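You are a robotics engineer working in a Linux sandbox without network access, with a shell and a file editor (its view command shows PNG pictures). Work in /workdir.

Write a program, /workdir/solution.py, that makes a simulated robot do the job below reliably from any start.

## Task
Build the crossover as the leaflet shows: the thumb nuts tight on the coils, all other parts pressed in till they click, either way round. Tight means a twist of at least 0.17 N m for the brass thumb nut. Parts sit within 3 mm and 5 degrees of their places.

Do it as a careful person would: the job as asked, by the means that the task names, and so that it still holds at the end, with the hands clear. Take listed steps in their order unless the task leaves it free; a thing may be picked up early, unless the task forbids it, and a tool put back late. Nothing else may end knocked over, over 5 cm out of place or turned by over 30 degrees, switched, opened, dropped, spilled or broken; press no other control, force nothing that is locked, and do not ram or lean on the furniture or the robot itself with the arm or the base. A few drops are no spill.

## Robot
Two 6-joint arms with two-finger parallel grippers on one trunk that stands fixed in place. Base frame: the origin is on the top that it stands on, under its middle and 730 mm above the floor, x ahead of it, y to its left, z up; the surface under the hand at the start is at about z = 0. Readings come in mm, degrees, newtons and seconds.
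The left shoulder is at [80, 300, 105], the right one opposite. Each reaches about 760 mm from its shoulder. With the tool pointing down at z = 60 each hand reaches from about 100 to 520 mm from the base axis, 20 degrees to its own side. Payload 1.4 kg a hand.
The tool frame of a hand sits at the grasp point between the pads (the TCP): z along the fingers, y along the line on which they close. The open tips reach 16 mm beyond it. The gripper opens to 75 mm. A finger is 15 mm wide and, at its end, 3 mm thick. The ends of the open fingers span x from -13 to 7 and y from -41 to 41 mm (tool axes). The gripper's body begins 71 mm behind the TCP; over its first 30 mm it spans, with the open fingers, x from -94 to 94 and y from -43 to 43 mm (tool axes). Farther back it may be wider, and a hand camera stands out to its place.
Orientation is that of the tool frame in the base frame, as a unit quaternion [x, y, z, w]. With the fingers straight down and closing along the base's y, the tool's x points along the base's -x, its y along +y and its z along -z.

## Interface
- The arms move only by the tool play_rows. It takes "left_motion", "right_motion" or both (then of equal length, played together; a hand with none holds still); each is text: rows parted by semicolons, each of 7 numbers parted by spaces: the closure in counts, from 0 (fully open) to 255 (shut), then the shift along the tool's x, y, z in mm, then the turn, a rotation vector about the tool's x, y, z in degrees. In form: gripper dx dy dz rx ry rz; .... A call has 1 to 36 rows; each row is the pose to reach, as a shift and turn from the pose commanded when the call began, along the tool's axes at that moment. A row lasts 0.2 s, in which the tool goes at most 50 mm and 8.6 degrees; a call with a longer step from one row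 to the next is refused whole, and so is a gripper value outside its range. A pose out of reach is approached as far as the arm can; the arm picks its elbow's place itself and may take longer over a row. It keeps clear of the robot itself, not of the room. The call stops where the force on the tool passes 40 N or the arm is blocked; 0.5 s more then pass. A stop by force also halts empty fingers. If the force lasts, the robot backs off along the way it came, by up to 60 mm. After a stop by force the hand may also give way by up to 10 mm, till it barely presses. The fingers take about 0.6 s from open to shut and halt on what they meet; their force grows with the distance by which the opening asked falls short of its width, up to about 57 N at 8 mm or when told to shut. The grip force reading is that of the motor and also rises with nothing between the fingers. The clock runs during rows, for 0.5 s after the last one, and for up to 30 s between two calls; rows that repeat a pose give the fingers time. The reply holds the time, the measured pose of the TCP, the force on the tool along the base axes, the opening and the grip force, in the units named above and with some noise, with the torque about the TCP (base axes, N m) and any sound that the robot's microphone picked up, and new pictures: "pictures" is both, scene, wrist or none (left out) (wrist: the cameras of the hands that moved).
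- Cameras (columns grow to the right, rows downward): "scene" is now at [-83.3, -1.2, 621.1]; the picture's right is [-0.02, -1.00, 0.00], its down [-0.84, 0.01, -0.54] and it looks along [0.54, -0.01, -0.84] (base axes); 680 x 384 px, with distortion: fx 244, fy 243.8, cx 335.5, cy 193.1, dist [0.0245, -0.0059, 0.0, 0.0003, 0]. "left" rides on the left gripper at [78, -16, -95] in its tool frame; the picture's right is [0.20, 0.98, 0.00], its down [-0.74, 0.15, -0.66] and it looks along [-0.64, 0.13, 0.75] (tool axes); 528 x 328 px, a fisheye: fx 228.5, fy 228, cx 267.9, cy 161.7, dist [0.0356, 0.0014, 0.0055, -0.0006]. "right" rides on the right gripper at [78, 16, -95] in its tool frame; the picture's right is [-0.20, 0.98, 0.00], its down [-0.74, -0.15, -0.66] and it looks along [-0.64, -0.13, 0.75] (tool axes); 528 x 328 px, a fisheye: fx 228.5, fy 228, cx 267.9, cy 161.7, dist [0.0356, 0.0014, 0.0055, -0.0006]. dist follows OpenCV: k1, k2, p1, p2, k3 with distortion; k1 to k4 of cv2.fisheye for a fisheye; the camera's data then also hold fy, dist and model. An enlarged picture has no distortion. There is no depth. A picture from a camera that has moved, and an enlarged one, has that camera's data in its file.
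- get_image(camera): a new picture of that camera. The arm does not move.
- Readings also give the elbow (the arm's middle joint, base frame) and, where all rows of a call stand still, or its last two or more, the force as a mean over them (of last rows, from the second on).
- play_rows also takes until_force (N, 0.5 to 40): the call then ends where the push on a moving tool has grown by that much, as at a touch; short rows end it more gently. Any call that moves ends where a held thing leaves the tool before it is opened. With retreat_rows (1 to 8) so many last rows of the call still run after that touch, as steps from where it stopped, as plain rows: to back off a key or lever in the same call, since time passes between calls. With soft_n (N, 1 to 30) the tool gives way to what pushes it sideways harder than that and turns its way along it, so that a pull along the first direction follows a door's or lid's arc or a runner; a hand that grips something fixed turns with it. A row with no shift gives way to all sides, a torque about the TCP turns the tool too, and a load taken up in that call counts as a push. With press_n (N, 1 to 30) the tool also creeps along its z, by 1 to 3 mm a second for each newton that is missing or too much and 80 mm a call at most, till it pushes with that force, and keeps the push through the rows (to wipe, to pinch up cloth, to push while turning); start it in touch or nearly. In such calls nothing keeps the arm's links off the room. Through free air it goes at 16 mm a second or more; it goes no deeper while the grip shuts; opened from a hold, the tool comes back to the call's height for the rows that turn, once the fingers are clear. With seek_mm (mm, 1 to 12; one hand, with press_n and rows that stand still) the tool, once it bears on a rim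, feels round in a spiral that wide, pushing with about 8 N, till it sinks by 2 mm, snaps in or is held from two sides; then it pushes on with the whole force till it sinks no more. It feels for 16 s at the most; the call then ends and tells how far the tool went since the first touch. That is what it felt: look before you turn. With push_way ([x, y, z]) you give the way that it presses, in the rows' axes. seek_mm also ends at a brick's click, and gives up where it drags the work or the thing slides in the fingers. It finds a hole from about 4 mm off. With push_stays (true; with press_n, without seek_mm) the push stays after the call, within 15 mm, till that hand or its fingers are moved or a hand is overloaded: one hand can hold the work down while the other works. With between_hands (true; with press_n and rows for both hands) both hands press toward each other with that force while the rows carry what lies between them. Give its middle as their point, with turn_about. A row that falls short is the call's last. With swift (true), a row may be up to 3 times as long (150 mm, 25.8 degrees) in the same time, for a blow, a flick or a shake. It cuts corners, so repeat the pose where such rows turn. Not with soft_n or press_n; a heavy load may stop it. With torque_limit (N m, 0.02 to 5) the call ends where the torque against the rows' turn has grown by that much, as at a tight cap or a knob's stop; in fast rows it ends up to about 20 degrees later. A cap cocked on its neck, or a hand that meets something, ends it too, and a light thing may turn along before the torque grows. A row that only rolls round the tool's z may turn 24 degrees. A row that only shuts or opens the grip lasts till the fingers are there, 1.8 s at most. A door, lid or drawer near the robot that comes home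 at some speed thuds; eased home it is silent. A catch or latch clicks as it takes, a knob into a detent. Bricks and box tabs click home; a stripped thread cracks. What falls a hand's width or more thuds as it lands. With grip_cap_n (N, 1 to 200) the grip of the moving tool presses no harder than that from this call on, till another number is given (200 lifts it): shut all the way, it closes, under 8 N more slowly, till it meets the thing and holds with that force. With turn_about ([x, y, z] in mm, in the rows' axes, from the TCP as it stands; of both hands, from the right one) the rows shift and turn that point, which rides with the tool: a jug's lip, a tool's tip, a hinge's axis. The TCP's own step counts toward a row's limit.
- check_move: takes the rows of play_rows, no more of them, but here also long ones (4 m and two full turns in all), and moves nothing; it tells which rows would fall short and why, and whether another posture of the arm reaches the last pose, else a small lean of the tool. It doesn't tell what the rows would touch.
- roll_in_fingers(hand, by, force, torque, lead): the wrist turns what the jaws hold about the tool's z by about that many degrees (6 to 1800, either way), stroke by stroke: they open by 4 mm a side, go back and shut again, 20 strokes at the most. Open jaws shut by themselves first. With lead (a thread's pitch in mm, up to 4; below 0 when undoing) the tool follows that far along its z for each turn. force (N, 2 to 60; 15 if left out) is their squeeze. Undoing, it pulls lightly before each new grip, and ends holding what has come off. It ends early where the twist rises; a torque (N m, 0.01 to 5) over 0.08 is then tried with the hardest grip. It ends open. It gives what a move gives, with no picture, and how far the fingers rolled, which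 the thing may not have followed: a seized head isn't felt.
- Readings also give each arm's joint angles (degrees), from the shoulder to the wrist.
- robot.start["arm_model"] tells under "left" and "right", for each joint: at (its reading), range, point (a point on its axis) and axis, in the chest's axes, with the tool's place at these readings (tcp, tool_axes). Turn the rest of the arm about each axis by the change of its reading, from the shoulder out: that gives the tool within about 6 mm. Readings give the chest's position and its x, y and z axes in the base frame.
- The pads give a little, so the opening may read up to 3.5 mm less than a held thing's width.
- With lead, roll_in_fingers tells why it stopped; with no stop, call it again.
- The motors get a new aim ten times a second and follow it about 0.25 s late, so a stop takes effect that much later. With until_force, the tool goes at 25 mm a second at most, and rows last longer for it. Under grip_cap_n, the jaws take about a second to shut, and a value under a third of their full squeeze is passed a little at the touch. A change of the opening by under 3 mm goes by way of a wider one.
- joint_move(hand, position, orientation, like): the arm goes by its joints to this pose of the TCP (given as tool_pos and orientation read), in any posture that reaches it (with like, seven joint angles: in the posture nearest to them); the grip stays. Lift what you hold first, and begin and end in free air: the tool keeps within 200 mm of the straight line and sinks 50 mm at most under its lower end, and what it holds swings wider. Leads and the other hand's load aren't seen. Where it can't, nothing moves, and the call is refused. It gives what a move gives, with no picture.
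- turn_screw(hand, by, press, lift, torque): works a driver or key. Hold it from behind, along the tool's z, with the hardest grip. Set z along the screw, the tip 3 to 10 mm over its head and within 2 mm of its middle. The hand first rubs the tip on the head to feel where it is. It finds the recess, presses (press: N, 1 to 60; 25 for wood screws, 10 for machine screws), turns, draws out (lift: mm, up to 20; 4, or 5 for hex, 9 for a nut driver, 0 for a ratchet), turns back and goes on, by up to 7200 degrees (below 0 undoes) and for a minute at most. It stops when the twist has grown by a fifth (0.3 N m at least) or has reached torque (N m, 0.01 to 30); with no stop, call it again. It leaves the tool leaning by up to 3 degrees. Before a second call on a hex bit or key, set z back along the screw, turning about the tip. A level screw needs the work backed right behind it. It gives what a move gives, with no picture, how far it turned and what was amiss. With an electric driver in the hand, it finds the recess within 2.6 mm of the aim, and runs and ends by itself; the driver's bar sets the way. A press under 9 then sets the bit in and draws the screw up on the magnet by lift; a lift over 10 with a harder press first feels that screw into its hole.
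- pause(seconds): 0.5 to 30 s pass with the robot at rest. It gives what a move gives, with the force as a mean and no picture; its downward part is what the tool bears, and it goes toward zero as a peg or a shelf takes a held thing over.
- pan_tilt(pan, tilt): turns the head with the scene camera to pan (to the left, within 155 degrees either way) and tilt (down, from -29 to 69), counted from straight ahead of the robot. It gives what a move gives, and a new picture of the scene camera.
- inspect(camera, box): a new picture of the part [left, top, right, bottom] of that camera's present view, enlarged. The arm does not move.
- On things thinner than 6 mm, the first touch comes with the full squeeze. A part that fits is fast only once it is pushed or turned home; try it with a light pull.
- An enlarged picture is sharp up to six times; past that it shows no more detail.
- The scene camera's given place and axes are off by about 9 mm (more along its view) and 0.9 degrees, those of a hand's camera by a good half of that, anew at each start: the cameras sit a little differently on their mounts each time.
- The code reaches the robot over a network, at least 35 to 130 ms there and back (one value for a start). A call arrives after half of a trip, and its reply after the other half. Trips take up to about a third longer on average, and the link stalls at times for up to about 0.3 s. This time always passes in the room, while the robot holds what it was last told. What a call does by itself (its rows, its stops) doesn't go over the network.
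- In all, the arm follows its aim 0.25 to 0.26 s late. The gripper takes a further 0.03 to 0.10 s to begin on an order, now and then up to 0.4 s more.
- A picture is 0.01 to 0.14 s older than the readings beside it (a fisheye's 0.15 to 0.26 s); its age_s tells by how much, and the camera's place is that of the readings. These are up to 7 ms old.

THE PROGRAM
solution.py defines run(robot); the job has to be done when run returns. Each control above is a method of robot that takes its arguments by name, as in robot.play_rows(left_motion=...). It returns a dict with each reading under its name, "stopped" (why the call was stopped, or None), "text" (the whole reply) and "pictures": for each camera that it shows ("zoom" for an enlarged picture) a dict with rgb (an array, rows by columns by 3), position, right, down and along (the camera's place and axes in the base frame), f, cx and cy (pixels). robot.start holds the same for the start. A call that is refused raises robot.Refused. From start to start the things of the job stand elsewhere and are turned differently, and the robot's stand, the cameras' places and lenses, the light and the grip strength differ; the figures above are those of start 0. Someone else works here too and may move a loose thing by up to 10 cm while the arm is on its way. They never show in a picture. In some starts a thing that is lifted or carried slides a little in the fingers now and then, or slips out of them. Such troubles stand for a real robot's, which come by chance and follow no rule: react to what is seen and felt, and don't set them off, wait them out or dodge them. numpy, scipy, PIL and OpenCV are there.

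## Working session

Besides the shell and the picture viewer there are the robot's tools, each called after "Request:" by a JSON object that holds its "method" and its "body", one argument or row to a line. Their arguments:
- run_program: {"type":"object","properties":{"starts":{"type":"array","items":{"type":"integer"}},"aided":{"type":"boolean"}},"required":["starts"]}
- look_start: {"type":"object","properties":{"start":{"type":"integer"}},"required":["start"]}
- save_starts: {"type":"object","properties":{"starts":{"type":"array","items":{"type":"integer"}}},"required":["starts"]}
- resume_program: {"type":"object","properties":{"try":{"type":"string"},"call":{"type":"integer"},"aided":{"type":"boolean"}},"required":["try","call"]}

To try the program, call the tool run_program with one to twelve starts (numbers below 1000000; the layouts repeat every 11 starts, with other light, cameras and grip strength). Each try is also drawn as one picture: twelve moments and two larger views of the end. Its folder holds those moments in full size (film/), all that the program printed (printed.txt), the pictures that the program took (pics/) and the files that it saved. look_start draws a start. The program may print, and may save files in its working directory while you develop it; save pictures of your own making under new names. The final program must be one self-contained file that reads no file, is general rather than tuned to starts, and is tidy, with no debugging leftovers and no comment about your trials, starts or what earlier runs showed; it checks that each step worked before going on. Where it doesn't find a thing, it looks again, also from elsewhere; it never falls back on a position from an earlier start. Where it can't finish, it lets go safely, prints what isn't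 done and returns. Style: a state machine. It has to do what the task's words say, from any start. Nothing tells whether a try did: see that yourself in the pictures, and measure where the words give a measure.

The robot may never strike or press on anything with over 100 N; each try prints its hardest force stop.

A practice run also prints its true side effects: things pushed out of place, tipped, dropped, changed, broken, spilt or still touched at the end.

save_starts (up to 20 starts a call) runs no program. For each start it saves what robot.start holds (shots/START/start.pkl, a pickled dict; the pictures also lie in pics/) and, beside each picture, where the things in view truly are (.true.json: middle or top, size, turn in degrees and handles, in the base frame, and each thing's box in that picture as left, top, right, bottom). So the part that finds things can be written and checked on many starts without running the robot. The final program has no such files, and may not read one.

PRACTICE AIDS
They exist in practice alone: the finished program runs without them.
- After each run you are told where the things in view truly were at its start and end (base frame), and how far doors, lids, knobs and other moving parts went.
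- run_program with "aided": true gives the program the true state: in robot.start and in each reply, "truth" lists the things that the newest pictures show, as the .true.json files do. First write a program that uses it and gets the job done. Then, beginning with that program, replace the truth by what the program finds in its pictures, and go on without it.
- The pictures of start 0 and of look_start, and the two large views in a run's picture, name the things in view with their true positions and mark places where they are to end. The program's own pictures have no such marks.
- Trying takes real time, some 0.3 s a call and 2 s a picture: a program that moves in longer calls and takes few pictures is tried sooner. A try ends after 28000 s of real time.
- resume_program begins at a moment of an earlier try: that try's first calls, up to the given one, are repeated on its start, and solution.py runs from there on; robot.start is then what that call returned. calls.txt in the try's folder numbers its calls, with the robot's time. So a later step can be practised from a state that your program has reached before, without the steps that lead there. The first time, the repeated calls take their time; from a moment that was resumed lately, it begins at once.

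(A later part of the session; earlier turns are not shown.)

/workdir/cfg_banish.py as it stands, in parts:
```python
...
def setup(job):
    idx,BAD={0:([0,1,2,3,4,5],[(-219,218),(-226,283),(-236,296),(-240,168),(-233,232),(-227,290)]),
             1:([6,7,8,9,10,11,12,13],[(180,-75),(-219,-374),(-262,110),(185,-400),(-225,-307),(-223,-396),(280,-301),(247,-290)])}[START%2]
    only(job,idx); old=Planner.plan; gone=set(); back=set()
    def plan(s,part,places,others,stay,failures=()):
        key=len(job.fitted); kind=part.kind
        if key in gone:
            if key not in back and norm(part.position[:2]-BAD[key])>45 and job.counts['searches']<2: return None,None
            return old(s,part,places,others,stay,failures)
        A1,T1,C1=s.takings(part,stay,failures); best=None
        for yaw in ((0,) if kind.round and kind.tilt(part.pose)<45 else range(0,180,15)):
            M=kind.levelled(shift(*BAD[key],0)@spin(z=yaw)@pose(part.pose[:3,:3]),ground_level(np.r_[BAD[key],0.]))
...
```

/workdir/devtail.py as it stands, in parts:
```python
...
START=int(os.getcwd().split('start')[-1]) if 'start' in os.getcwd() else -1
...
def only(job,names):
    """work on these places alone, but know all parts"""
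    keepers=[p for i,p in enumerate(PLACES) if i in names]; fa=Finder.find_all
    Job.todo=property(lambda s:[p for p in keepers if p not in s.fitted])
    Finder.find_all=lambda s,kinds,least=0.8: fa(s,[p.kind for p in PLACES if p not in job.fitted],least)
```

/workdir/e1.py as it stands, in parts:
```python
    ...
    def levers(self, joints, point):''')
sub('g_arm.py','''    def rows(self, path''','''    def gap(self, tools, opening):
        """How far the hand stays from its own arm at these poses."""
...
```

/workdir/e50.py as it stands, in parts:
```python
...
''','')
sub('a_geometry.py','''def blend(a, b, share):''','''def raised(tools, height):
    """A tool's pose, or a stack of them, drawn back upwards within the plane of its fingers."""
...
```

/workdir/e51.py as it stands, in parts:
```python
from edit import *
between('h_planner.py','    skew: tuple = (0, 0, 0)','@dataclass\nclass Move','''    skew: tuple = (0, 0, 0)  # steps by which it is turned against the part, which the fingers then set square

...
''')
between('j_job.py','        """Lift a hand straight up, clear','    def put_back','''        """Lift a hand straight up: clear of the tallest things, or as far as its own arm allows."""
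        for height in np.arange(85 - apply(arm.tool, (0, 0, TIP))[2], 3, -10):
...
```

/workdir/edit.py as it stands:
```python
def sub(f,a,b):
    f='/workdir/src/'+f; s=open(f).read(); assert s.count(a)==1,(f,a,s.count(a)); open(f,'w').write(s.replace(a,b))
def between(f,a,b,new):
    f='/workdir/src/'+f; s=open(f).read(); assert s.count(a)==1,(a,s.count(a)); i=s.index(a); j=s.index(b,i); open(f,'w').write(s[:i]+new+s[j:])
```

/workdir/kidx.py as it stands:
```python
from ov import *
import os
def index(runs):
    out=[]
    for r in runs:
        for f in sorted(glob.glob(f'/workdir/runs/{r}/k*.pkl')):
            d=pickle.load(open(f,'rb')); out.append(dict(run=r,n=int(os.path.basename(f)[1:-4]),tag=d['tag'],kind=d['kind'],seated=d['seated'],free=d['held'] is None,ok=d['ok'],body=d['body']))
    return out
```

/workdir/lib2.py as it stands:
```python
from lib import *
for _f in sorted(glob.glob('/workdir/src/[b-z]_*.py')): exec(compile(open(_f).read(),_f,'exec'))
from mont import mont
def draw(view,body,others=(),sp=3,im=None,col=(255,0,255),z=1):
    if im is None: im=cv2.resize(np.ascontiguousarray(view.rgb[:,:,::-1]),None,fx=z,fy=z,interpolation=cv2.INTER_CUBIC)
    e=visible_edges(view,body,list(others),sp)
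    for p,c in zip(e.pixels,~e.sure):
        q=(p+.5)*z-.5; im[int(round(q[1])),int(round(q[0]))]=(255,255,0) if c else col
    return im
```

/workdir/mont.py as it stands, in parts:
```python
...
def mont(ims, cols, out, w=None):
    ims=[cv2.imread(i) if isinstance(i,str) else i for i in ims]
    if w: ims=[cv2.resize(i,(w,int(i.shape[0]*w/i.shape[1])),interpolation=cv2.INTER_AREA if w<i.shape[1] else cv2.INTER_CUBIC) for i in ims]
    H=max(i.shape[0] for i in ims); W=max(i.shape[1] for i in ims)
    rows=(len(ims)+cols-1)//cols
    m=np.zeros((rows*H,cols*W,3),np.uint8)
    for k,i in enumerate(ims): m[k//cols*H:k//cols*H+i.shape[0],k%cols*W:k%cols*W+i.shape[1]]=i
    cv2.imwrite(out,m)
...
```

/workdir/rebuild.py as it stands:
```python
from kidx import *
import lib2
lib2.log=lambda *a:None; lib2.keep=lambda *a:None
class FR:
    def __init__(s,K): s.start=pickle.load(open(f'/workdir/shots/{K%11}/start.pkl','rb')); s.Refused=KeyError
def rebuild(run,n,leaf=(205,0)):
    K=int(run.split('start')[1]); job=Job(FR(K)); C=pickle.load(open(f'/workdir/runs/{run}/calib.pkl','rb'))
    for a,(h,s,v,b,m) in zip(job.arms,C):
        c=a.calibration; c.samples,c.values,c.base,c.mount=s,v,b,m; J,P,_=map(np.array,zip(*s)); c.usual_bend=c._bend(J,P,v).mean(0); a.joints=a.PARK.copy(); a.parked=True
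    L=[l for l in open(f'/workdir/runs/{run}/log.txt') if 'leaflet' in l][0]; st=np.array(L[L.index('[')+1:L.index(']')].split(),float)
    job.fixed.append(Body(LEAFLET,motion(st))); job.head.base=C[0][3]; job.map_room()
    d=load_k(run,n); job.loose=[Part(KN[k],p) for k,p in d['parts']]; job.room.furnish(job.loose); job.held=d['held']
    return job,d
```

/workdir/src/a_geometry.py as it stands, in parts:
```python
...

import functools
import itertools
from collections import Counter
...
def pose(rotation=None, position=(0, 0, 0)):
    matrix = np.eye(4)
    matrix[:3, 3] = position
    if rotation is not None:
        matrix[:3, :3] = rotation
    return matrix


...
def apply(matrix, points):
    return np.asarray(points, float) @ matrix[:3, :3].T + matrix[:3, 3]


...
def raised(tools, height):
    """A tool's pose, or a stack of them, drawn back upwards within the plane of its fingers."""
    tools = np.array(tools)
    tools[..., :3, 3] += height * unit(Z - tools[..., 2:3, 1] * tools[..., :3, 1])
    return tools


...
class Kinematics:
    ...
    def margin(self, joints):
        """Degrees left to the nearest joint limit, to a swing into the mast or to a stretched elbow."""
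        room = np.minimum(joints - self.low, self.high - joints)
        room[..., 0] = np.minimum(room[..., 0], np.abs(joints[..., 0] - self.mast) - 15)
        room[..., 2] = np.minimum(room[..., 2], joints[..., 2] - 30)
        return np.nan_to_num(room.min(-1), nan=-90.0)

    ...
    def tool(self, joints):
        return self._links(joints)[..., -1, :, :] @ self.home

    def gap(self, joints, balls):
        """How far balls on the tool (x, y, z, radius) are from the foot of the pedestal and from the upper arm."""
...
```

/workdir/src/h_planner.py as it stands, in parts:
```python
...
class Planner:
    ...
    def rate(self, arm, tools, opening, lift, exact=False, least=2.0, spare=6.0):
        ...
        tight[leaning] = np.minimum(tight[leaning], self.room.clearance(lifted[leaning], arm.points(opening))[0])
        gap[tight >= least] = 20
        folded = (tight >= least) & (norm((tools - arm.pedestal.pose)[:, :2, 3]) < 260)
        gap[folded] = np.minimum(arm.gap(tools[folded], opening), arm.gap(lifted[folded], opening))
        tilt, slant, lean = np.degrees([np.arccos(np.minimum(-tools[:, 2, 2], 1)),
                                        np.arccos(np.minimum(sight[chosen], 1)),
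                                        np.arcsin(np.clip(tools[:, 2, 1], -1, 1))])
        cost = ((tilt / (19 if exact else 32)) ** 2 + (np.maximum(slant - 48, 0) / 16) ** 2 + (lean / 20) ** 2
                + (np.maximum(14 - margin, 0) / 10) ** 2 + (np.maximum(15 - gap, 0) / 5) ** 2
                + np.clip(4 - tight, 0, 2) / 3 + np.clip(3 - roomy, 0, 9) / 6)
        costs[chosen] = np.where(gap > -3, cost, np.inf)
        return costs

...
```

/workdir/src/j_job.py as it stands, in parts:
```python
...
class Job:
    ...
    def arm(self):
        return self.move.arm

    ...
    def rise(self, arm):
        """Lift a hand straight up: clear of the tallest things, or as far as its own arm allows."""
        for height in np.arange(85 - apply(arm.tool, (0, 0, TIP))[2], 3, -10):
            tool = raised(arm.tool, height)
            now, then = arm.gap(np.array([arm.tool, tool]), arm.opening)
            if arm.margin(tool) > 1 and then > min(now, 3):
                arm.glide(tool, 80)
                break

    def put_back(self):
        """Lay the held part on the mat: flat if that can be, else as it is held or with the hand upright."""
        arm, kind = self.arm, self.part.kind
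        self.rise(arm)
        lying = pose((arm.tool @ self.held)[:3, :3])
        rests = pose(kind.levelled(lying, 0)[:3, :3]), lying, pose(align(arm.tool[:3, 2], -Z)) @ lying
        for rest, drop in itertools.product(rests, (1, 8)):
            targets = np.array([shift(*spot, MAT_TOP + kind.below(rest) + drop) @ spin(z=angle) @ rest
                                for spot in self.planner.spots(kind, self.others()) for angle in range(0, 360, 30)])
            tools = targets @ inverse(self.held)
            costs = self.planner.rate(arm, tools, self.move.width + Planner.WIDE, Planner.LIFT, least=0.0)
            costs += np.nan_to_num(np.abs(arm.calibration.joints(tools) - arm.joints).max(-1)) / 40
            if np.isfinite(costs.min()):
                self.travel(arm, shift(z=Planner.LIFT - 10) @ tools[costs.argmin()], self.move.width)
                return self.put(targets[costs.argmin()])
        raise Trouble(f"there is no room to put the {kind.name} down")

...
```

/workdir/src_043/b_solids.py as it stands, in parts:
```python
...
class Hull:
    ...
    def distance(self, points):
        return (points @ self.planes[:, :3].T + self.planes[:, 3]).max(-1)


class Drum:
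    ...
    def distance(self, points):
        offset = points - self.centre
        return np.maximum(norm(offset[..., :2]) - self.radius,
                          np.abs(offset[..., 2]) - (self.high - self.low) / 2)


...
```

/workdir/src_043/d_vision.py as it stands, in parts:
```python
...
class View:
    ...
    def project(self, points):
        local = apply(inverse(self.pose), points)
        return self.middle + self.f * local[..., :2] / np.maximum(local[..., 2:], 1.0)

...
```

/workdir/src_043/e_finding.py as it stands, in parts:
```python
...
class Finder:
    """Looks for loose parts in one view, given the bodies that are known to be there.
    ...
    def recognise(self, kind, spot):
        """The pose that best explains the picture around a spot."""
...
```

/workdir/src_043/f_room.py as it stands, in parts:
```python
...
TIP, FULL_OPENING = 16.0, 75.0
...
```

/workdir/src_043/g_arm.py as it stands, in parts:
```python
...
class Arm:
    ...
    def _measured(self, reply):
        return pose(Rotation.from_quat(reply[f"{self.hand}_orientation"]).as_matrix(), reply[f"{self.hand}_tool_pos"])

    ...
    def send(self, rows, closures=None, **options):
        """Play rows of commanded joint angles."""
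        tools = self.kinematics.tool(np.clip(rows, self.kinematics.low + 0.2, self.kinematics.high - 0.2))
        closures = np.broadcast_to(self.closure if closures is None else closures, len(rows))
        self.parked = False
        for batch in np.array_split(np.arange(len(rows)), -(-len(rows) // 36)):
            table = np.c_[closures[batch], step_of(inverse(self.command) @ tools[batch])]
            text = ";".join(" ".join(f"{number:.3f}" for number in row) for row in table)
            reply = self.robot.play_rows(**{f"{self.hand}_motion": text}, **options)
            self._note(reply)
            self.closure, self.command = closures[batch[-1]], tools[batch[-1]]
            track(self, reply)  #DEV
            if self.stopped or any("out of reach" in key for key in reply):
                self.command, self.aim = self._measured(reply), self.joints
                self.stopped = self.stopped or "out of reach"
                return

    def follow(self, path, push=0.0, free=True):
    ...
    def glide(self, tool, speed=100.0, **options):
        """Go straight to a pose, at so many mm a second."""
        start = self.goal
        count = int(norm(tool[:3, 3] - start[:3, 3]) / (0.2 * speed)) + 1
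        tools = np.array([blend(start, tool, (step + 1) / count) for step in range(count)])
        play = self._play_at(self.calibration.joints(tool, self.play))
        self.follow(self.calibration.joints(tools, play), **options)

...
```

```bash
cd /workdir && cat > e52.py <<'E'
from edit import *
sub('g_arm.py','''            if self.stopped or any("out of reach" in key for key in reply):
                self.command, self.aim = self._measured(reply), self.joints
                self.stopped = self.stopped or "out of reach"
                return
''','''            if self.stopped or any("out of reach" in key for key in reply):
                self.command = self._measured(reply) if self.stopped else self.kinematics.tool(self.joints + self.sag)
                self.aim, self.stopped = self.joints, self.stopped or "out of reach"
                return
''')
sub('h_planner.py','(np.maximum(15 - gap, 0) / 5) ** 2','(np.maximum(15 - gap, 0) / 5) ** 3')
between('j_job.py','        """Lift a hand straight up: clear','    def put_back','''        """Lift a hand straight up: clear of the tallest things, or as far as its own arm allows."""
        for height in np.arange(85 - apply(arm.tool, (0, 0, TIP))[2], 3, -10):
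            way = np.array([raised(arm.tool, step) for step in np.linspace(0, height, 9)])
            gaps = arm.gap(way, arm.opening)
            if arm.margin(way[-1]) > 1 and gaps.min() >= min(gaps[0], 8):
                with contextlib.suppress(Trouble):
                    arm.glide(way[-1], 80)
                break

''')
sub('a_geometry.py','import functools\n','import contextlib\nimport functools\n')
E
python e52.py; export OMP_NUM_THREADS=1
python - <<'E'
s=open('/workdir/cfg_banish.py').read()
i=s.index('    idx,BAD='); j=s.index('    only(job,idx)')
s=s[:i]+'''    idx,BAD={212:([0,3],[(-219,218),(-233,232)]),228:([3,4],[(-240,166),(-227,290)]),222:([1,3],[(-222,274),(-241,199)]),220:([2,3],[(-233,296),(-238,223)])}[START]
    def tighten(s): s.slack=s.part=None; return s.done
    Job.tighten=tighten
'''+s[j:]
open('/workdir/cfg_banish.py','w').write(s)
E
python build.py cfg_banish.py; python tplan2.py 037_start215 038_start216 038_start219
```

```text
2575 lines
== 037_start215 15
   terminal block [-218. -284.  -12.] t0 r w16+15.0 tilt30 cost 8.7 ->  t0
   terminal block [ -61. -400.  -14.] t90 r w36+15.0 tilt7 cost 23.3 ->  t90
   terminal block [-126.  -55.   -3.] t90 l w36+15.0 tilt38 cost 15.9 ->  t15
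   yellow capacitor [  87. -320.   11.] t0 r w34+15.0 tilt0 cost 5.5 ->  t0
== 038_start216 15
   thumb nut [209. 257. -13.] t180 l w25+15.0 tilt37 cost 29.0 ->  t105
   thumb nut [-126.  100.    1.] t90 r w25+15.0 tilt38 cost 14.2 ->  t15
   fuse [-190. -253.   -8.] t90 r w10+15.0 tilt15 cost 20.3 ->  t90
   fuse [-126. -130.    3.] t90 r w10+15.0 tilt38 cost 14.7 ->  t15
== 038_start219 15
   resistor [-213. -302.  -14.] t0 r w48+15.0 tilt15 cost 8.9 ->  t0
   terminal block [-139. -399.  -14.] t90 r w20+15.0 tilt0 cost 23.5 ->  t90
   terminal block [-126.  -55.   -3.] t90 r w36+15.0 tilt38 cost 16.0 ->  t15
   blue capacitor [ 185. -281.   -7.] t90 r w29.0+15.0 tilt21 cost 19.4 ->  t90
   blue capacitor [-126.  -55.    4.] t90 l w29.0+15.0 tilt30 cost 12.9 ->  t15
```

Request:
{"method": "run_program", "body": {
  "starts": [212,228,222,220]
}}

```text
start 212: the program ran to its end; ended at 1553 s after 1054 calls; force stops 0; side effects: none; picture: runs/047_start212/film.png
truly, at the start (base frame, mm): large copper coil middle [503.0, 400.0, 26.0], turned 0.0 degrees; medium copper coil middle [208.0, 365.0, 24.0], turned -57.0 degrees; small copper coil middle [454.0, 326.0, 22.0], turned -177.0 degrees; brass thumb nut middle [472.0, 41.0, 21.0], turned -143.0 degrees; brass thumb nut middle [503.0, 270.0, 21.0], turned 113.0 degrees; brass thumb nut middle [471.0, 163.0, 21.0], turned -111.0 degrees; ceramic resistor middle [373.0, -201.0, 20.0], turned -118.0 degrees; ceramic resistor middle [254.0, -299.0, 20.0], turned 12.0 degrees; green terminal block middle [208.0, -11.0, 21.0], turned -85.0 degrees; green terminal block middle [220.0, -128.0, 21.0], turned -171.0 degrees; orange blade fuse middle [406.0, -151.0, 22.0], turned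 -3.0 degrees; yellow can capacitor middle [234.0, 51.0, 34.0], turned 1.0 degrees; blue can capacitor middle [501.0, -108.0, 31.0], turned -15.0 degrees; red can capacitor middle [553.0, -221.0, 18.0], turned 149.0 degrees; black can capacitor middle [510.0, -235.0, 26.0], turned 86.0 degrees; circuit board middle [357.0, 65.0, 38.0], turned -90.0 degrees
truly, at the end (base frame, mm): large copper coil middle [398.0, 149.0, 37.0], turned -175.0 degrees; medium copper coil middle [204.0, 366.0, 24.0], turned -67.0 degrees; small copper coil middle [455.0, 326.0, 22.0], turned -177.0 degrees; brass thumb nut middle [416.0, 305.0, 21.0], turned 149.0 degrees; brass thumb nut middle [399.0, 150.0, 67.0], turned 50.0 degrees; brass thumb nut middle [122.0, 302.0, 10.0], turned 166.0 degrees; ceramic resistor middle [373.0, -201.0, 20.0], turned -118.0 degrees; ceramic resistor middle [254.0, -299.0, 20.0], turned 12.0 degrees; green terminal block middle [208.0, -11.0, 21.0], turned -85.0 degrees; green terminal block middle [220.0, -128.0, 21.0], turned -171.0 degrees; orange blade fuse middle [406.0, -151.0, 22.0], turned -3.0 degrees; yellow can capacitor middle [234.0, 51.0, 34.0], turned 1.0 degrees; blue can capacitor middle [501.0, -108.0, 31.0], turned -15.0 degrees; red can capacitor middle [553.0, -221.0, 18.0], turned 149.0 degrees; black can capacitor middle [510.0, -235.0, 26.0], turned 86.0 degrees; cable reeler crank middle [306.0, 680.0, 312.0], turned to 0.0 degrees (shut 0.0, open 360.0)
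truly, parts that move: flight case left latch turns from 0 (shut) to 70 (open) degrees: 0 at the start, 0 to 0 on the way, 0 at the end; cable reeler crank turns from 0 (shut) to 360 (open) degrees: 0 at the start, 0 to 0 on the way, 0 at the end
Fitted: the large coil at (40, 85).
Fitted: the thumb nut at (40, 85).
Fitted: the thumb nut at (40, 85).
look: the thumb nut is not where it was
look: the thumb nut is not where it was
Fitted: the thumb nut at (40, 85).
Fitted: the thumb nut at (40, 85).
grasp: the hand does not get down to the thumb nut
look: the thumb nut is not where it was
missed: the thumb nut does not go in
look: the thumb nut is not where it was
look: the thumb nut is not where it was
look: the thumb nut is not where it was
grasp: the fingers are 18 mm apart on a part 25 mm wide
missed: the thumb nut does not go in
missed: the thumb nut does not go in
missed: the thumb nut does not go in
missed: the thumb nut does not go in
Not done: the thumb nut at (40, 85) is not fitted.

start 228: the program ran to its end; ended at 859 s after 366 calls; force stops 0; side effects: none; picture: runs/047_start228/film.png
truly, at the start (base frame, mm): large copper coil middle [536.0, 355.0, 23.0], turned -148.0 degrees; medium copper coil middle [356.0, 359.0, 24.0], turned 104.0 degrees; small copper coil middle [280.0, 423.0, 22.0], turned -140.0 degrees; brass thumb nut middle [165.0, 143.0, 10.0], turned -48.0 degrees; brass thumb nut middle [181.0, 39.0, 11.0], turned 94.0 degrees; brass thumb nut middle [437.0, 423.0, 21.0], turned 170.0 degrees; ceramic resistor middle [231.0, -215.0, 20.0], turned 50.0 degrees; ceramic resistor middle [568.0, -192.0, 9.0], turned -174.0 degrees; green terminal block middle [248.0, 179.0, 21.0], turned 171.0 degrees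; green terminal block middle [247.0, 5.0, 21.0], turned -4.0 degrees; orange blade fuse middle [549.0, -265.0, 5.0], turned -132.0 degrees; yellow can capacitor middle [426.0, -327.0, 23.0], turned -50.0 degrees; blue can capacitor middle [245.0, -281.0, 31.0], turned -178.0 degrees; red can capacitor middle [475.0, -116.0, 29.0], turned 0.0 degrees; black can capacitor middle [341.0, -323.0, 15.0], turned -31.0 degrees; circuit board middle [357.0, 65.0, 38.0], turned -90.0 degrees
truly, at the end (base frame, mm): large copper coil middle [536.0, 355.0, 23.0], turned -148.0 degrees; medium copper coil middle [356.0, 359.0, 24.0], turned 104.0 degrees; small copper coil middle [280.0, 423.0, 22.0], turned -140.0 degrees; brass thumb nut middle [397.0, 150.0, 67.0], turned -44.0 degrees; brass thumb nut middle [110.0, 229.0, 10.0], turned 65.0 degrees; brass thumb nut middle [131.0, 350.0, 10.0], turned -125.0 degrees; ceramic resistor middle [231.0, -215.0, 20.0], turned 50.0 degrees; ceramic resistor middle [568.0, -192.0, 9.0], turned -174.0 degrees; green terminal block middle [248.0, 179.0, 21.0], turned 171.0 degrees; green terminal block middle [247.0, 5.0, 21.0], turned -4.0 degrees; orange blade fuse middle [549.0, -265.0, 5.0], turned -132.0 degrees; yellow can capacitor middle [426.0, -327.0, 23.0], turned -50.0 degrees; blue can capacitor middle [245.0, -281.0, 31.0], turned -178.0 degrees; red can capacitor middle [475.0, -116.0, 29.0], turned 0.0 degrees; black can capacitor middle [341.0, -323.0, 15.0], turned -31.0 degrees; circuit board middle [357.0, 65.0, 38.0], turned -90.0 degrees
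truly, parts that move: flight case left latch turns from 0 (shut) to 70 (open) degrees: 0 at the start, 0 to 0 on the way, 0 at the end; cable reeler crank turns from 0 (shut) to 360 (open) degrees: 0 at the start, 0 to 0 on the way, 0 at the end
Fitted: the thumb nut at (40, 85).
look: the thumb nut is not where it was
look: the thumb nut is not where it was
look: the thumb nut is not where it was
look: the thumb nut is not where it was
look: there is no grasp for the thumb nut
look: the thumb nut is not where it was
look: the thumb nut is not where it was
look: the thumb nut is not where it was
look: the thumb nut is not where it was
look: the thumb nut is not where it was
look: the thumb nut is not where it was
Not done: the thumb nut at (40, 8) is not fitted.

start 222: the program ran to its end; ended at 946 s after 786 calls; force stops 0; side effects: none; picture: runs/047_start222/film.png
truly, at the start (base frame, mm): large copper coil middle [550.0, 341.0, 21.0], turned -116.0 degrees; medium copper coil middle [177.0, 306.0, 20.0], turned -87.0 degrees; small copper coil middle [251.0, 285.0, 22.0], turned 77.0 degrees; brass thumb nut middle [418.0, 255.0, 21.0], turned -33.0 degrees; brass thumb nut middle [414.0, 306.0, 21.0], turned 92.0 degrees; brass thumb nut middle [240.0, 425.0, 21.0], turned -162.0 degrees; ceramic resistor middle [316.0, -269.0, 20.0], turned 33.0 degrees; ceramic resistor middle [158.0, -103.0, 9.0], turned -93.0 degrees; green terminal block middle [162.0, 73.0, 10.0], turned 9.0 degrees; green terminal block middle [232.0, -82.0, 21.0], turned 165.0 degrees; orange blade fuse middle [471.0, 11.0, 22.0], turned 154.0 degrees; yellow can capacitor middle [486.0, -115.0, 34.0], turned 131.0 degrees; blue can capacitor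 middle [331.0, -203.0, 31.0], turned 18.0 degrees; red can capacitor middle [433.0, -126.0, 29.0], turned 77.0 degrees; black can capacitor middle [289.0, -341.0, 15.0], turned 101.0 degrees; circuit board middle [357.0, 65.0, 38.0], turned -90.0 degrees
truly, at the end (base frame, mm): large copper coil middle [551.0, 341.0, 21.0], turned -116.0 degrees; medium copper coil middle [405.0, 81.0, 43.0], turned 23.0 degrees; small copper coil middle [251.0, 285.0, 22.0], turned 77.0 degrees; brass thumb nut middle [398.0, 157.0, 77.0], turned -27.0 degrees; brass thumb nut middle [116.0, 266.0, 10.0], turned 173.0 degrees; brass thumb nut middle [354.0, 149.0, 39.0], turned -22.0 degrees; ceramic resistor middle [316.0, -269.0, 20.0], turned 33.0 degrees; ceramic resistor middle [158.0, -103.0, 9.0], turned -93.0 degrees; green terminal block middle [162.0, 73.0, 10.0], turned 9.0 degrees; green terminal block middle [232.0, -82.0, 21.0], turned 165.0 degrees; orange blade fuse middle [471.0, 11.0, 22.0], turned 154.0 degrees; yellow can capacitor middle [486.0, -115.0, 34.0], turned 131.0 degrees; blue can capacitor middle [331.0, -203.0, 31.0], turned 18.0 degrees; red can capacitor middle [433.0, -126.0, 29.0], turned 76.0 degrees; black can capacitor middle [289.0, -341.0, 15.0], turned 101.0 degrees; cable reeler crank middle [306.0, 680.0, 312.0], turned to 0.0 degrees (shut 0.0, open 360.0)
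truly, parts that move: flight case left latch turns from 0 (shut) to 70 (open) degrees: 0 at the start, 0 to 0 on the way, 0 at the end; cable reeler crank turns from 0 (shut) to 360 (open) degrees: 0 at the start, 0 to 0 on the way, 0 at the end
set_down: the left arm was stopped: out of reach
Fitted: the medium coil at (40, 8).
set_down: the left arm was stopped: out of reach
Fitted: the thumb nut at (40, 85).
missed: the thumb nut does not go in
missed: the thumb nut does not go in
missed: the thumb nut does not go in
missed: the thumb nut does not go in
grasp: the fingers are 0 mm apart on a part 25 mm wide
Fitted: the thumb nut at (40, 85).
look: the thumb nut is not where it was
Fitted: the thumb nut at (40, 85).
verify: the board does not show in the scene picture
survey: the board does not show in the scene picture
survey: the board does not show in the scene picture
survey: the board does not show in the scene picture
survey: the board does not show in the scene picture
survey: the board does not show in the scene picture
survey: the board does not show in the scene picture
survey: the board does not show in the scene picture
survey: the board does not show in the scene picture
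survey: the board does not show in the scene picture
survey: the board does not show in the scene picture

start 220: the program ran to its end; ended at 201 s after 122 calls; force stops 0; side effects: none; picture: runs/047_start220/film.png
truly, at the start (base frame, mm): large copper coil middle [439.0, 339.0, 26.0], turned 177.0 degrees; medium copper coil middle [209.0, 220.0, 24.0], turned -47.0 degrees; small copper coil middle [195.0, 306.0, 22.0], turned -26.0 degrees; brass thumb nut middle [339.0, 392.0, 21.0], turned -101.0 degrees; brass thumb nut middle [177.0, 25.0, 10.0], turned -119.0 degrees; brass thumb nut middle [484.0, 120.0, 21.0], turned -150.0 degrees; ceramic resistor middle [330.0, -224.0, 20.0], turned -116.0 degrees; ceramic resistor middle [256.0, -291.0, 20.0], turned -137.0 degrees; green terminal block middle [227.0, 68.0, 21.0], turned -5.0 degrees; green terminal block middle [396.0, -250.0, 21.0], turned 93.0 degrees; orange blade fuse middle [195.0, -229.0, 22.0], turned -110.0 degrees; yellow can capacitor middle [478.0, -97.0, 34.0], turned 41.0 degrees; blue can capacitor middle [558.0, -261.0, 20.0], turned 65.0 degrees; red can capacitor middle [493.0, -226.0, 29.0], turned 13.0 degrees; black can capacitor middle [323.0, -125.0, 26.0], turned 7.0 degrees; circuit board middle [357.0, 65.0, 38.0], turned -90.0 degrees
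truly, at the end (base frame, mm): large copper coil middle [439.0, 339.0, 26.0], turned 177.0 degrees; medium copper coil middle [209.0, 220.0, 24.0], turned -47.0 degrees; brass thumb nut middle [339.0, 392.0, 21.0], turned -101.0 degrees; brass thumb nut middle [177.0, 25.0, 10.0], turned -119.0 degrees; brass thumb nut middle [484.0, 120.0, 21.0], turned -150.0 degrees; ceramic resistor middle [330.0, -224.0, 20.0], turned -116.0 degrees; ceramic resistor middle [256.0, -291.0, 20.0], turned -137.0 degrees; green terminal block middle [227.0, 68.0, 21.0], turned -5.0 degrees; green terminal block middle [396.0, -250.0, 21.0], turned 93.0 degrees; orange blade fuse middle [195.0, -229.0, 22.0], turned -110.0 degrees; yellow can capacitor middle [478.0, -97.0, 34.0], turned 41.0 degrees; blue can capacitor middle [558.0, -261.0, 20.0], turned 65.0 degrees; red can capacitor middle [493.0, -226.0, 29.0], turned 14.0 degrees; black can capacitor middle [323.0, -125.0, 26.0], turned 7.0 degrees; cable reeler crank middle [306.0, 680.0, 312.0], turned to 0.0 degrees (shut 0.0, open 360.0); circuit board middle [357.0, 65.0, 38.0], turned -90.0 degrees
truly, parts that move: flight case left latch turns from 0 (shut) to 70 (open) degrees: 0 at the start, 0 to 0 on the way, 0 at the end; cable reeler crank turns from 0 (shut) to 360 (open) degrees: 0 at the start, 0 to 0 on the way, 0 at the end
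There is no small coil that a hand can take.
Not done: the small coil at (40, -60) is not fitted.
Not done: the thumb nut at (40, 85) is not fitted.
```

```bash
cd /workdir; tail -qn1 runs/047*/log.txt; for s in 212 228 222 220; do echo == $s; awk '/\[verify/{exit} {print}' runs/047_start$s/log.txt | grep " plan\|TROUBLE\|down \|\[grasp\|\[look\|BANISHED\|cannot\|  seen\|\[search\|\[done" | sed 's/Approach(spare.*skew/skew/; s/  */ /g' | awk '/ plan/{if($0!~/None$/)p=$0;next} /\[grasp/{print "G" p;next} /\[look/{l=p;next} /TROUBLE/{print "L" l} /set_down/{next} / seen/{next} {print}' | cut -c1-165; done; cd runs/047_start228; grep -n -B4 "TROUBLE" log.txt | grep -o "#[0-9]*" | tr '\n' ' '
```

```text
END t=1553 real=3337 call=1054
END t=200 real=429 call=122
END t=946 real=2307 call=786
END t=859 real=1684 call=366
== 212
G plan large coil [147. 335. 3. -0. -0. -0.] left 58 73.0 [ 145. 329. 18. 20. 16. -103.] cost 19.0 False [-219. 218. -4. 5. -5. 122.] 
 down [-0.74 0.47 0.28]
BANISHED
G plan large coil [-219. 218. -7. 0. -0. 123.] left 58 79.0 [-214. 218. 5. 2. 23. 21.] cost 18.9 True [40. 85. 15. 0. 0. 0.] skew=(-1, 0, -1))
 down [-0.97 0.08 0.32]
[done] t=148 real=302 call=91
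G plan thumb nut [114. 99. -4. 0. 0. 0.] left 25 40.0 [114. 105. 15. -18. 18. 89.] cost 22.6 False [-233. 233. -10. 13. 17. -82.] 
 down [-0.09 0.35 0.86]
BANISHED
[search] t=174 real=365 call=115
[search] t=182 real=398 call=122
G plan thumb nut [146. 206. -3. -0. -0. -0.] left 25 40.0 [146. 206. 13. -0. -0. 105.] cost 0.8 True [40. 85. 40. 0. 0. 0.] 
 down [ 0.45 -0.03 -0. ]
[done] t=226 real=486 call=148
== 228
G plan thumb nut [-175. -25. -10. 22. -15. -49.] left 25 40.0 [-175. -26. 9. 2. 5. 26.] cost 3.6 False [-240. 166. -13. 0. -0. -79.] 
 down [-0.13 0.44 -1.01]
BANISHED
[search] t=105 real=214 call=70
[search] t=114 real=246 call=77
G plan thumb nut [-192. 78. -12. -0. 0. 0.] left 25 40.0 [-192. 78. 3. 0. 0. 30.] cost 0.6 True [40. 85. 40. 0. 0. 0.] 
 down [ 0.36 -0.13 0.47]
[done] t=152 real=328 call=100
G plan thumb nut [ 80. 358. -4. -1. 4. 0.] left 25 40.0 [ 81. 350. 14. 20. 26. -89.] cost 19.0 False [-227. 289. -11. -10. 12. 71.] 
 down [-0.13 -0.38 0.84]
BANISHED
[search] t=181 real=396 call=123
[search] t=190 real=428 call=130
L plan thumb nut [102. 125. 1. -90. -8. 21.] left 25 40.0 [102. 133. 16. -16. -8. -70.] cost 19.8 False [-126. 20. 1. -53. -53. 78.] 
TROUBLE the thumb nut is not where it was
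L plan thumb nut [ 23. 70. 16. -56. 39. 26.] left 25 40.0 [ 20. 69. 33. 28. 5. -110.] cost 19.8 False [-126. 20. 1. 87. 50. -149.] 
TROUBLE the thumb nut is not where it was
L plan thumb nut [ 55. 81. 24. 23. -37. -2.] right 25 40.0 [ 47. 68. 40. -7. -56. 133.] cost 22.6 True [40. 8. 36. 0. 0. 0.] 
TROUBLE the thumb nut is not where it was
L plan thumb nut [ 59. 63. 16. -17. -60. -126.] right 25 40.0 [ 58. 56. 29. 28. -37. 89.] cost 24.8 False [-126. -130. 1. 10. -80. -63.] 
TROUBLE the thumb nut is not where it was
L plan thumb nut [74. 68. 17. -9. 10. -5.] left 25 40.0 [74. 70. 32. -7. -4. 10.] cost 8.5 True [40. 8. 36. 0. 0. 0.] 
TROUBLE there is no grasp for the thumb nut
L plan thumb nut [ 34. 86. 24. 40. -39. 153.] left 25 40.0 [ 35. 83. 38. 4. 1. -50.] cost 16.6 False [-127. 20. -1. -10. 3. -150.] 
TROUBLE the thumb nut is not where it was
L plan thumb nut [ 44. 110. 15. 15. 71. -66.] right 25 52.0 [ 46. 98. 30. 23. -34. 101.] cost 37.1 False [-126. -130. -2. -0. 0. 90.] skew=(2, 0, 2))
TROUBLE the thumb nut is not where it was
L plan thumb nut [ 52. 52. 18. -48. -77. -140.] left 25 40.0 [ 51. 54. 36. 13. 1. -116.] cost 17.3 False [-126. 20. 1. 27. -64. -39.] 
TROUBLE the thumb nut is not where it was
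L plan thumb nut [ 52. 62. 27. 117. -62. -6.] right 25 40.0 [ 46. 50. 35. 28. -35. 57.] cost 24.4 False [ -40. -230. 1. 0. -81. -103.] 
TROUBLE the thumb nut is not where it was
L plan thumb nut [ 53. 45. 18. 119. -9. -32.] left 25 40.0 [ 46. 38. 28. 34. 7. -119.] cost 19.4 False [-126. 20. 1. 74. 20. -25.] 
TROUBLE the thumb nut is not where it was
L plan thumb nut [ 37. 105. 20. 28. 37. -5.] left 25 40.0 [ 41. 114. 32. -48. -21. -54.] cost 28.7 False [-126. 20. 1. 68. 9. -13.] 
TROUBLE the thumb nut is not where it was
== 222
G plan medium coil [-182. 241. -2. -0. -17. -0.] left 48 63.0 [-184. 247. 15. -21. 5. 56.] cost 33.3 False [-222. 274. -4. -12. -5. -76.] 
 down [ 0.62 -0.02 0.91]
L plan medium coil [-181. 241. -2. 1. -18. -0.] left 48 63.0 [-183. 247. 15. -20. 4. 56.] cost 32.8 False [-222. 274. -4. -12. -5. -76.] 
TROUBLE the left arm was stopped: out of reach
[search] t=106 real=216 call=71
[search] t=114 real=248 call=78
G plan medium coil [-102. 301. 2. 0. -0. -112.] left 48 63.0 [-102. 301. 14. -0. -0. 8.] cost 0.6 True [40. 8. 13. 0. 0. 0.] 
 down [ 0.67 -0.38 -0.1 ]
[done] t=162 real=347 call=108
G plan thumb nut [ 56. 240. -4. -0. -0. -0.] left 25 40.0 [ 56. 234. 16. 18. 18. -89.] cost 41.7 False [-241. 200. -11. 9. -12. 80.] 
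 down [ 0.56 -0.2 1.02]
L plan thumb nut [-117. 361. -2. 0. -0. 0.] left 25 40.0 [-115. 354. 19. 15. 19. -74.] cost 42.6 False [-241. 201. -10. 17. -13. 66.] 
TROUBLE the left arm was stopped: out of reach
[search] t=188 real=407 call=133
[search] t=195 real=433 call=140
G plan thumb nut [ 61. 191. -2. 0. 0. -0.] left 25 40.0 [ 61. 191. 14. 0. -0. 60.] cost 0.6 True [40. 85. 40. 0. 0. 0.] 
 down [-0.41 -0.48 -0.99]
[done] t=230 real=507 call=164
== 220
G plan small coil [-162. 241. -0. -0. 0. -0.] left 38 53.0 [-162. 233. 14. 24. 24. -88.] cost 19.8 False [-233. 296. -8. -8. 8. 87.] 
 down [ 0.16 0.02 -0.11]
BANISHED
[search] t=105 real=216 call=66
[search] t=115 real=247 call=73
[search] t=125 real=279 call=80
[search] t=190 real=395 call=115
[search] t=200 real=429 call=122
#43 #44 #50 #51 #60 #61 #65 #66 #74 #82 #83 #89 #90 #94 #95 #99 #100 #106 #107 #113 #114 
```

```bash
cd /workdir && for s in 212 228 220; do grep -A14 BANISHED runs/047_start$s/log.txt | grep found | grep -o "found [0-9]*\|#[0-9]*$\|('thumb nut', [^)]*)\|('small coil', [^)]*)" | tr '\n' ' '; echo; done; cat src/e_finding.py | sed -n 95,229p
```

```text
found 15 ('small coil', [98.0, 261.0, -0.0]) ('thumb nut', [115.0, 98.0, -2.0]) ('thumb nut', [115.0, -24.0, -2.0]) ('thumb nut', [147.0, 205.0, -2.0]) #19 found 13 ('small coil', [98.0, 261.0, -0.0]) ('thumb nut', [148.0, 205.0, -2.0]) ('thumb nut', [115.0, -24.0, -2.0]) #33 found 13 ('small coil', [98.0, 261.0, -0.0]) ('thumb nut', [147.0, 205.0, -2.0]) ('thumb nut', [115.0, -24.0, -2.0]) #34 
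found 13 ('small coil', [-76.0, 359.0, -0.0]) ('thumb nut', [-192.0, 79.0, -13.0]) ('thumb nut', [82.0, 359.0, -2.0]) #19 found 13 ('small coil', [-76.0, 359.0, -0.0]) ('thumb nut', [-191.0, 79.0, -13.0]) ('thumb nut', [81.0, 358.0, -1.0]) #20 found 12 ('small coil', [-76.0, 358.0, -0.0]) ('thumb nut', [74.0, 95.0, 12.0]) #35 found 12 ('small coil', [-76.0, 359.0, -0.0]) ('thumb nut', [74.0, 93.0, 12.0]) #36 
found 14 ('thumb nut', [-17.0, 328.0, -2.0]) ('thumb nut', [128.0, 55.0, -2.0]) ('thumb nut', [-180.0, -40.0, -13.0]) #19 found 14 ('thumb nut', [127.0, 55.0, -2.0]) ('thumb nut', [-17.0, 327.0, -2.0]) ('thumb nut', [-179.0, -40.0, -13.0]) #20 
        peaks = (heap == ndimage.maximum_filter(heap, int(kind.bound * 0.8) | 1)) & (heap > 0.08)
        rays = self.view.rays(self.grid[peaks][np.argsort(-heap[peaks])])
        rays = rays[rays[:, 2] < -0.15]
        points = self.view.eye + rays * ((MAT_TOP + kind.size[2] / 2 - self.view.eye[2]) / rays[:, 2:])
        return points[((points[:, :2] > WORK_LOW) & (points[:, :2] < WORK_HIGH)).all(1)]

    def find_all(self, kinds, least=0.8):
        """A part for each entry of a list of kinds, as far as they show; the clear cases are settled first."""
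        found = []
        for quality, tries in ((1.0, 1), (least, 8)):
            missing = Counter(kinds) - Counter(part.kind for part in found)
            for kind in sorted(missing, key=lambda kind: -np.prod(kind.size)):
                found += self.find(kind, missing[kind], self.spots(kind)[:missing[kind] + tries], quality)
        return found

    def find(self, kind, count, spots, least):
        """Up to so many parts of a kind."""
        found = []
        for spot in spots:
            if sum(part.quality > 1.1 for part in found) >= count:
                break
            if all(norm((spot - part.position)[:2]) > 0.7 * kind.bound for part in found):
                found += self.best(kind, [spot], least, found)
        found = sorted(found, key=lambda part: -part.quality)[:count]
        for part in found:
            self.claim(part)
        return found

    def best(self, kind, spots, least, taken=()):
        """The best part at any of these spots that is none of the known ones, in a list that may be empty."""
        taken = [*taken, *(body for body in self.known if isinstance(body, Part))]
        parts = [part for part in (self.recognise(kind, spot) for spot in spots)
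                 if part and all(other.distance(part.position) > 2 for other in taken)]
        for part in parts:
            part.quality -= self.doubt(part)
        return sorted((part for part in parts if part.quality > least), key=lambda part: part.score)[-1:]

    def claim(self, part):
        """Count the part as known from now on."""
        self.known.append(part)
        rays = self.view.rays(self.grid).reshape(-1, 3)
        covered = (cast([part], self.view.eye, rays)[1] == 0).reshape(self.grid.shape[:2])
        self.likeness[ndimage.binary_dilation(covered)] = 0

    def recognise(self, kind, spot):
        """The pose that best explains the picture around a spot."""
        view, scale = self.view, self.view.scale(spot)
        others = near(view, self.known, spot, 2 * kind.bound)
        rests = list(kind.rests(20, kind.two_faced))
        rise = uphill(spot, kind.bound + 14)
        if rise.any():
            rests += [spin(*(lean * np.cross(rise, Z))) @ rest
                      for rest in rests if kind.tilt(rest) < 1 for lean in (12, 24)]
        guesses = []
        for rest in rests:
            guess = self.lay(kind, pose(rest[:3, :3], spot), 0)
            edges = visible_edges(view, Body(kind.solids, guess), others, 0.16 * kind.bound * scale)
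            if len(edges.points) >= 10:
                pixels, merit = best_shift(view, edges, 0.36 * kind.bound * scale, 0.07 * kind.bound * scale)
                guesses.append((merit, self.lay(kind, guess, pixels)))
        tried = []
        for _, guess in sorted(guesses, key=lambda guess: -guess[0]):
            ups = [kind.twin(other, guess)[:3, 2] for other in tried]
            if len(tried) < 5 and all(angle_between(up, guess[:3, 2]) > (8 if abs(up[2]) > 0.5 else 50) for up in ups):
                tried.append(guess)
        parts = [part for guess in tried for part in self.refine(kind, guess, others)]
        return max(parts, key=lambda part: part.score * (1.05 if kind.tilt(part.pose) < 30 else 1.0), default=None)

    def lay(self, kind, matrix, pixels):
        """The pose moved by so many pixels and put down on the ground there."""
        for level in LEVELS:
            laid = self.view.slide(matrix, pixels, level + kind.below(matrix))
            lowest = apply(laid, kind.points[(kind.points @ laid[2, :3]).argmin()])
            if ground_level(lowest if kind.leans(matrix) else laid[:3, 3]) >= level:
                break
        return laid

    def settle(self, kind, matrix, others):
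        """The pose moved along the line of sight to the nearest touch with the ground."""
        ray = unit(matrix[:3, 3] - self.view.eye)
        moves = np.arange(-20, 20.1, 0.25)
        points = apply(matrix, kind.points) + moves[:, None, None] * ray
        gaps = np.min([body.distance(points).min(1) for body in others], axis=0)
        touches = moves[:-1][(gaps[:-1] > 0) & (gaps[1:] <= 0)]
        return shift(*(ray * min(touches, key=abs, default=0))) @ matrix

    def refine(self, kind, guess, others):
        """Fits of a part as it would lie flat on each level of the ground or, where that is uneven, lean."""
        view, scale = self.view, self.view.scale(guess[:3, 3])
        steps, spacing = np.maximum(scale * np.array([0.9, 0.55, 0.3]), 0.8), 0.08 * kind.bound * scale

        def fit(start, sway, steps):
            prior = information((8, 8, self.slack), (sway, sway, 20))
            return fit_part(view, kind, start, others, prior, steps, spacing)

        parts = []
        for level in () if kind.leans(guess) else LEVELS:
            laid = view.slide(guess, 0, level + kind.below(guess))
            if level in (ground_level(laid[:3, 3] + 3 * way) for way in (X, -X, Y, -Y)):
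                part = self.judge(kind, fit(laid, 0.1, steps), others)
                outline = apply(part.pose, kind.points) * (1, 1, 0) + (level + 5) * Z
                part.score *= 1.06 if min(body.distance(outline).min() for body in others) > -3 else 0.95
                parts.append(part)
        if not parts or uphill(guess[:3, 3], kind.bound + 3).any() or ground_level(guess[:3, 3]) == BOARD_TOP:
            leaning = self.settle(kind, fit(guess, 8, steps[:2]).pose, others)
            leaning = self.judge(kind, fit(leaning, 8, steps[1:]), others)
            parts += [leaning] if self.propped(leaning) else []
        return parts

    def propped(self, part):
        """Whether there is anything under a part on which it could lean."""
        points = apply(part.pose, 1.1 * part.kind.points)
        levels = {ground_level(point) for point in points}
        return (len(levels) > 1 or (np.abs(points[:, :2]) < np.array(BOARD_SIZE) / 2 + 8).all(1).any()
                or any(other.distance(points).min() < 3 for other in self.known if isinstance(other, Part)))

    def judge(self, kind, fit, others):
        """Weigh the colours that a fitted part covers and the edges that it meets."""
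        view = self.view
        scale = view.scale(along_ray(fit.pose, view.eye, fit.pose[:3, 3] - view.eye, BOARD_TOP)[:3, 3])
        corners = view.project(apply(fit.pose, kind.points))
        step = 0.06 * kind.bound * scale
        grid = pixel_grid(corners.min(0), corners.max(0), step).reshape(-1, 2)
        grid = grid[view.inside(grid)]
        rays = view.rays(grid)
        depth, _, material, _ = cast([Body(kind.solids, fit.pose)], view.eye, rays)
        behind, _, ground, _ = cast(others, view.eye, rays)
        seen = (depth < behind + 3) & (material >= 0)
        if np.isin(material[seen], kind.colours).sum() < 20:
            return Part(kind, fit.pose)
        own, other = self.weigh(view.sample(grid[seen][None], 0.3 * step)[0], grid[seen], ground[seen])
        agreement = np.clip(np.log(own[np.arange(len(own)), material[seen]] / other + 1e-9) / 2.5, -1, 1)
        agreement = np.where(view.overexposed(grid[seen]), np.maximum(agreement, 0.2), agreement)
        score = agreement.sum() * (step / scale) ** 2 + 6 * fit.evidence / scale
        return Part(kind, fit.pose, score, fit.support, agreement[np.isin(material[seen], kind.colours)].mean())
```

```bash
cd /workdir && export OMP_NUM_THREADS=1; cat > t4.py <<'E'
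from rebuild import *
ims=[]
for run,ns,name,xy in (('047_start212',(33,34),'thumb nut',(-235,237)),('047_start228',(19,20,35,36),'thumb nut',(-247,164)),('047_start228',(35,),'thumb nut',(-226,285)),('047_start220',(19,20),'small coil',(-233,296))):
    for n in ns:
        job,d=rebuild(run,n); v=d['view']; kind=KN[name]; p=np.r_[xy,-12.]
        c=v.project(p); im=cv2.getRectSubPix(np.ascontiguousarray(v.rgb[:,:,::-1]),(480,300),(float(c[0]),float(c[1]))); cv2.circle(im,(240,150),30,(0,0,255)); ims.append(im)
        f=Finder(v,job.fixed,np.zeros(3),0.1,job.doubt); q=f.recognise(kind,p)
        print(run,n,c,v.size,q and (q.position,round(q.quality,2),[round(float(b.distance(q.position))) for b in job.trunk]), job.trunk[1].pose[:3,3])
mont(ims,3,'v/m.png')
E
python t4.py
```

```text
047_start212 33 [483.37 712.91] [1989  749] (array([-234.37,  234.56,  -10.31]), 0.0, [275, 14, 499]) [-301.99  239.06  -26.5 ]
047_start212 34 [586.57 488.1 ] [1996  754] (array([-234.95,  235.29,  -10.31]), 0.0, [275, 13, 500]) [-301.99  239.06  -26.5 ]
047_start228 19 [627.75 737.46] [1996  751] (array([-247.61,  165.04,  -12.6 ]), np.float64(1.19), [203, 4, 428]) [-290.98  233.85  -23.76]
047_start228 20 [687.11 522.49] [1975  756] (array([-246.58,  165.05,  -12.62]), np.float64(1.22), [204, 5, 428]) [-290.98  233.85  -23.76]
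047_start228 35 [628.79 736.02] [1998  751] (array([-247.71,  164.92,  -12.59]), np.float64(1.24), [203, 4, 428]) [-290.98  233.85  -23.76]
047_start228 36 [688.09 522.47] [1971  756] (array([-246.68,  164.99,  -12.62]), np.float64(1.2), [204, 5, 428]) [-290.98  233.85  -23.76]
047_start228 35 [400.39 689.6 ] [1998  751] (array([-224.29,  280.85,   -9.95]), 0.0, [320, 28, 544]) [-290.98  233.85  -23.76]
047_start220 19 [367.99 709.73] [1989  749] (array([-242.09,  284.37,  -11.1 ]), 0.0, [312, 25, 544]) [-306.38  238.64  -25.15]
047_start220 20 [512.7  465.05] [1992  753] (array([-239.08,  288.77,  -11.1 ]), 0.0, [317, 28, 548]) [-306.38  238.64  -25.15]
```

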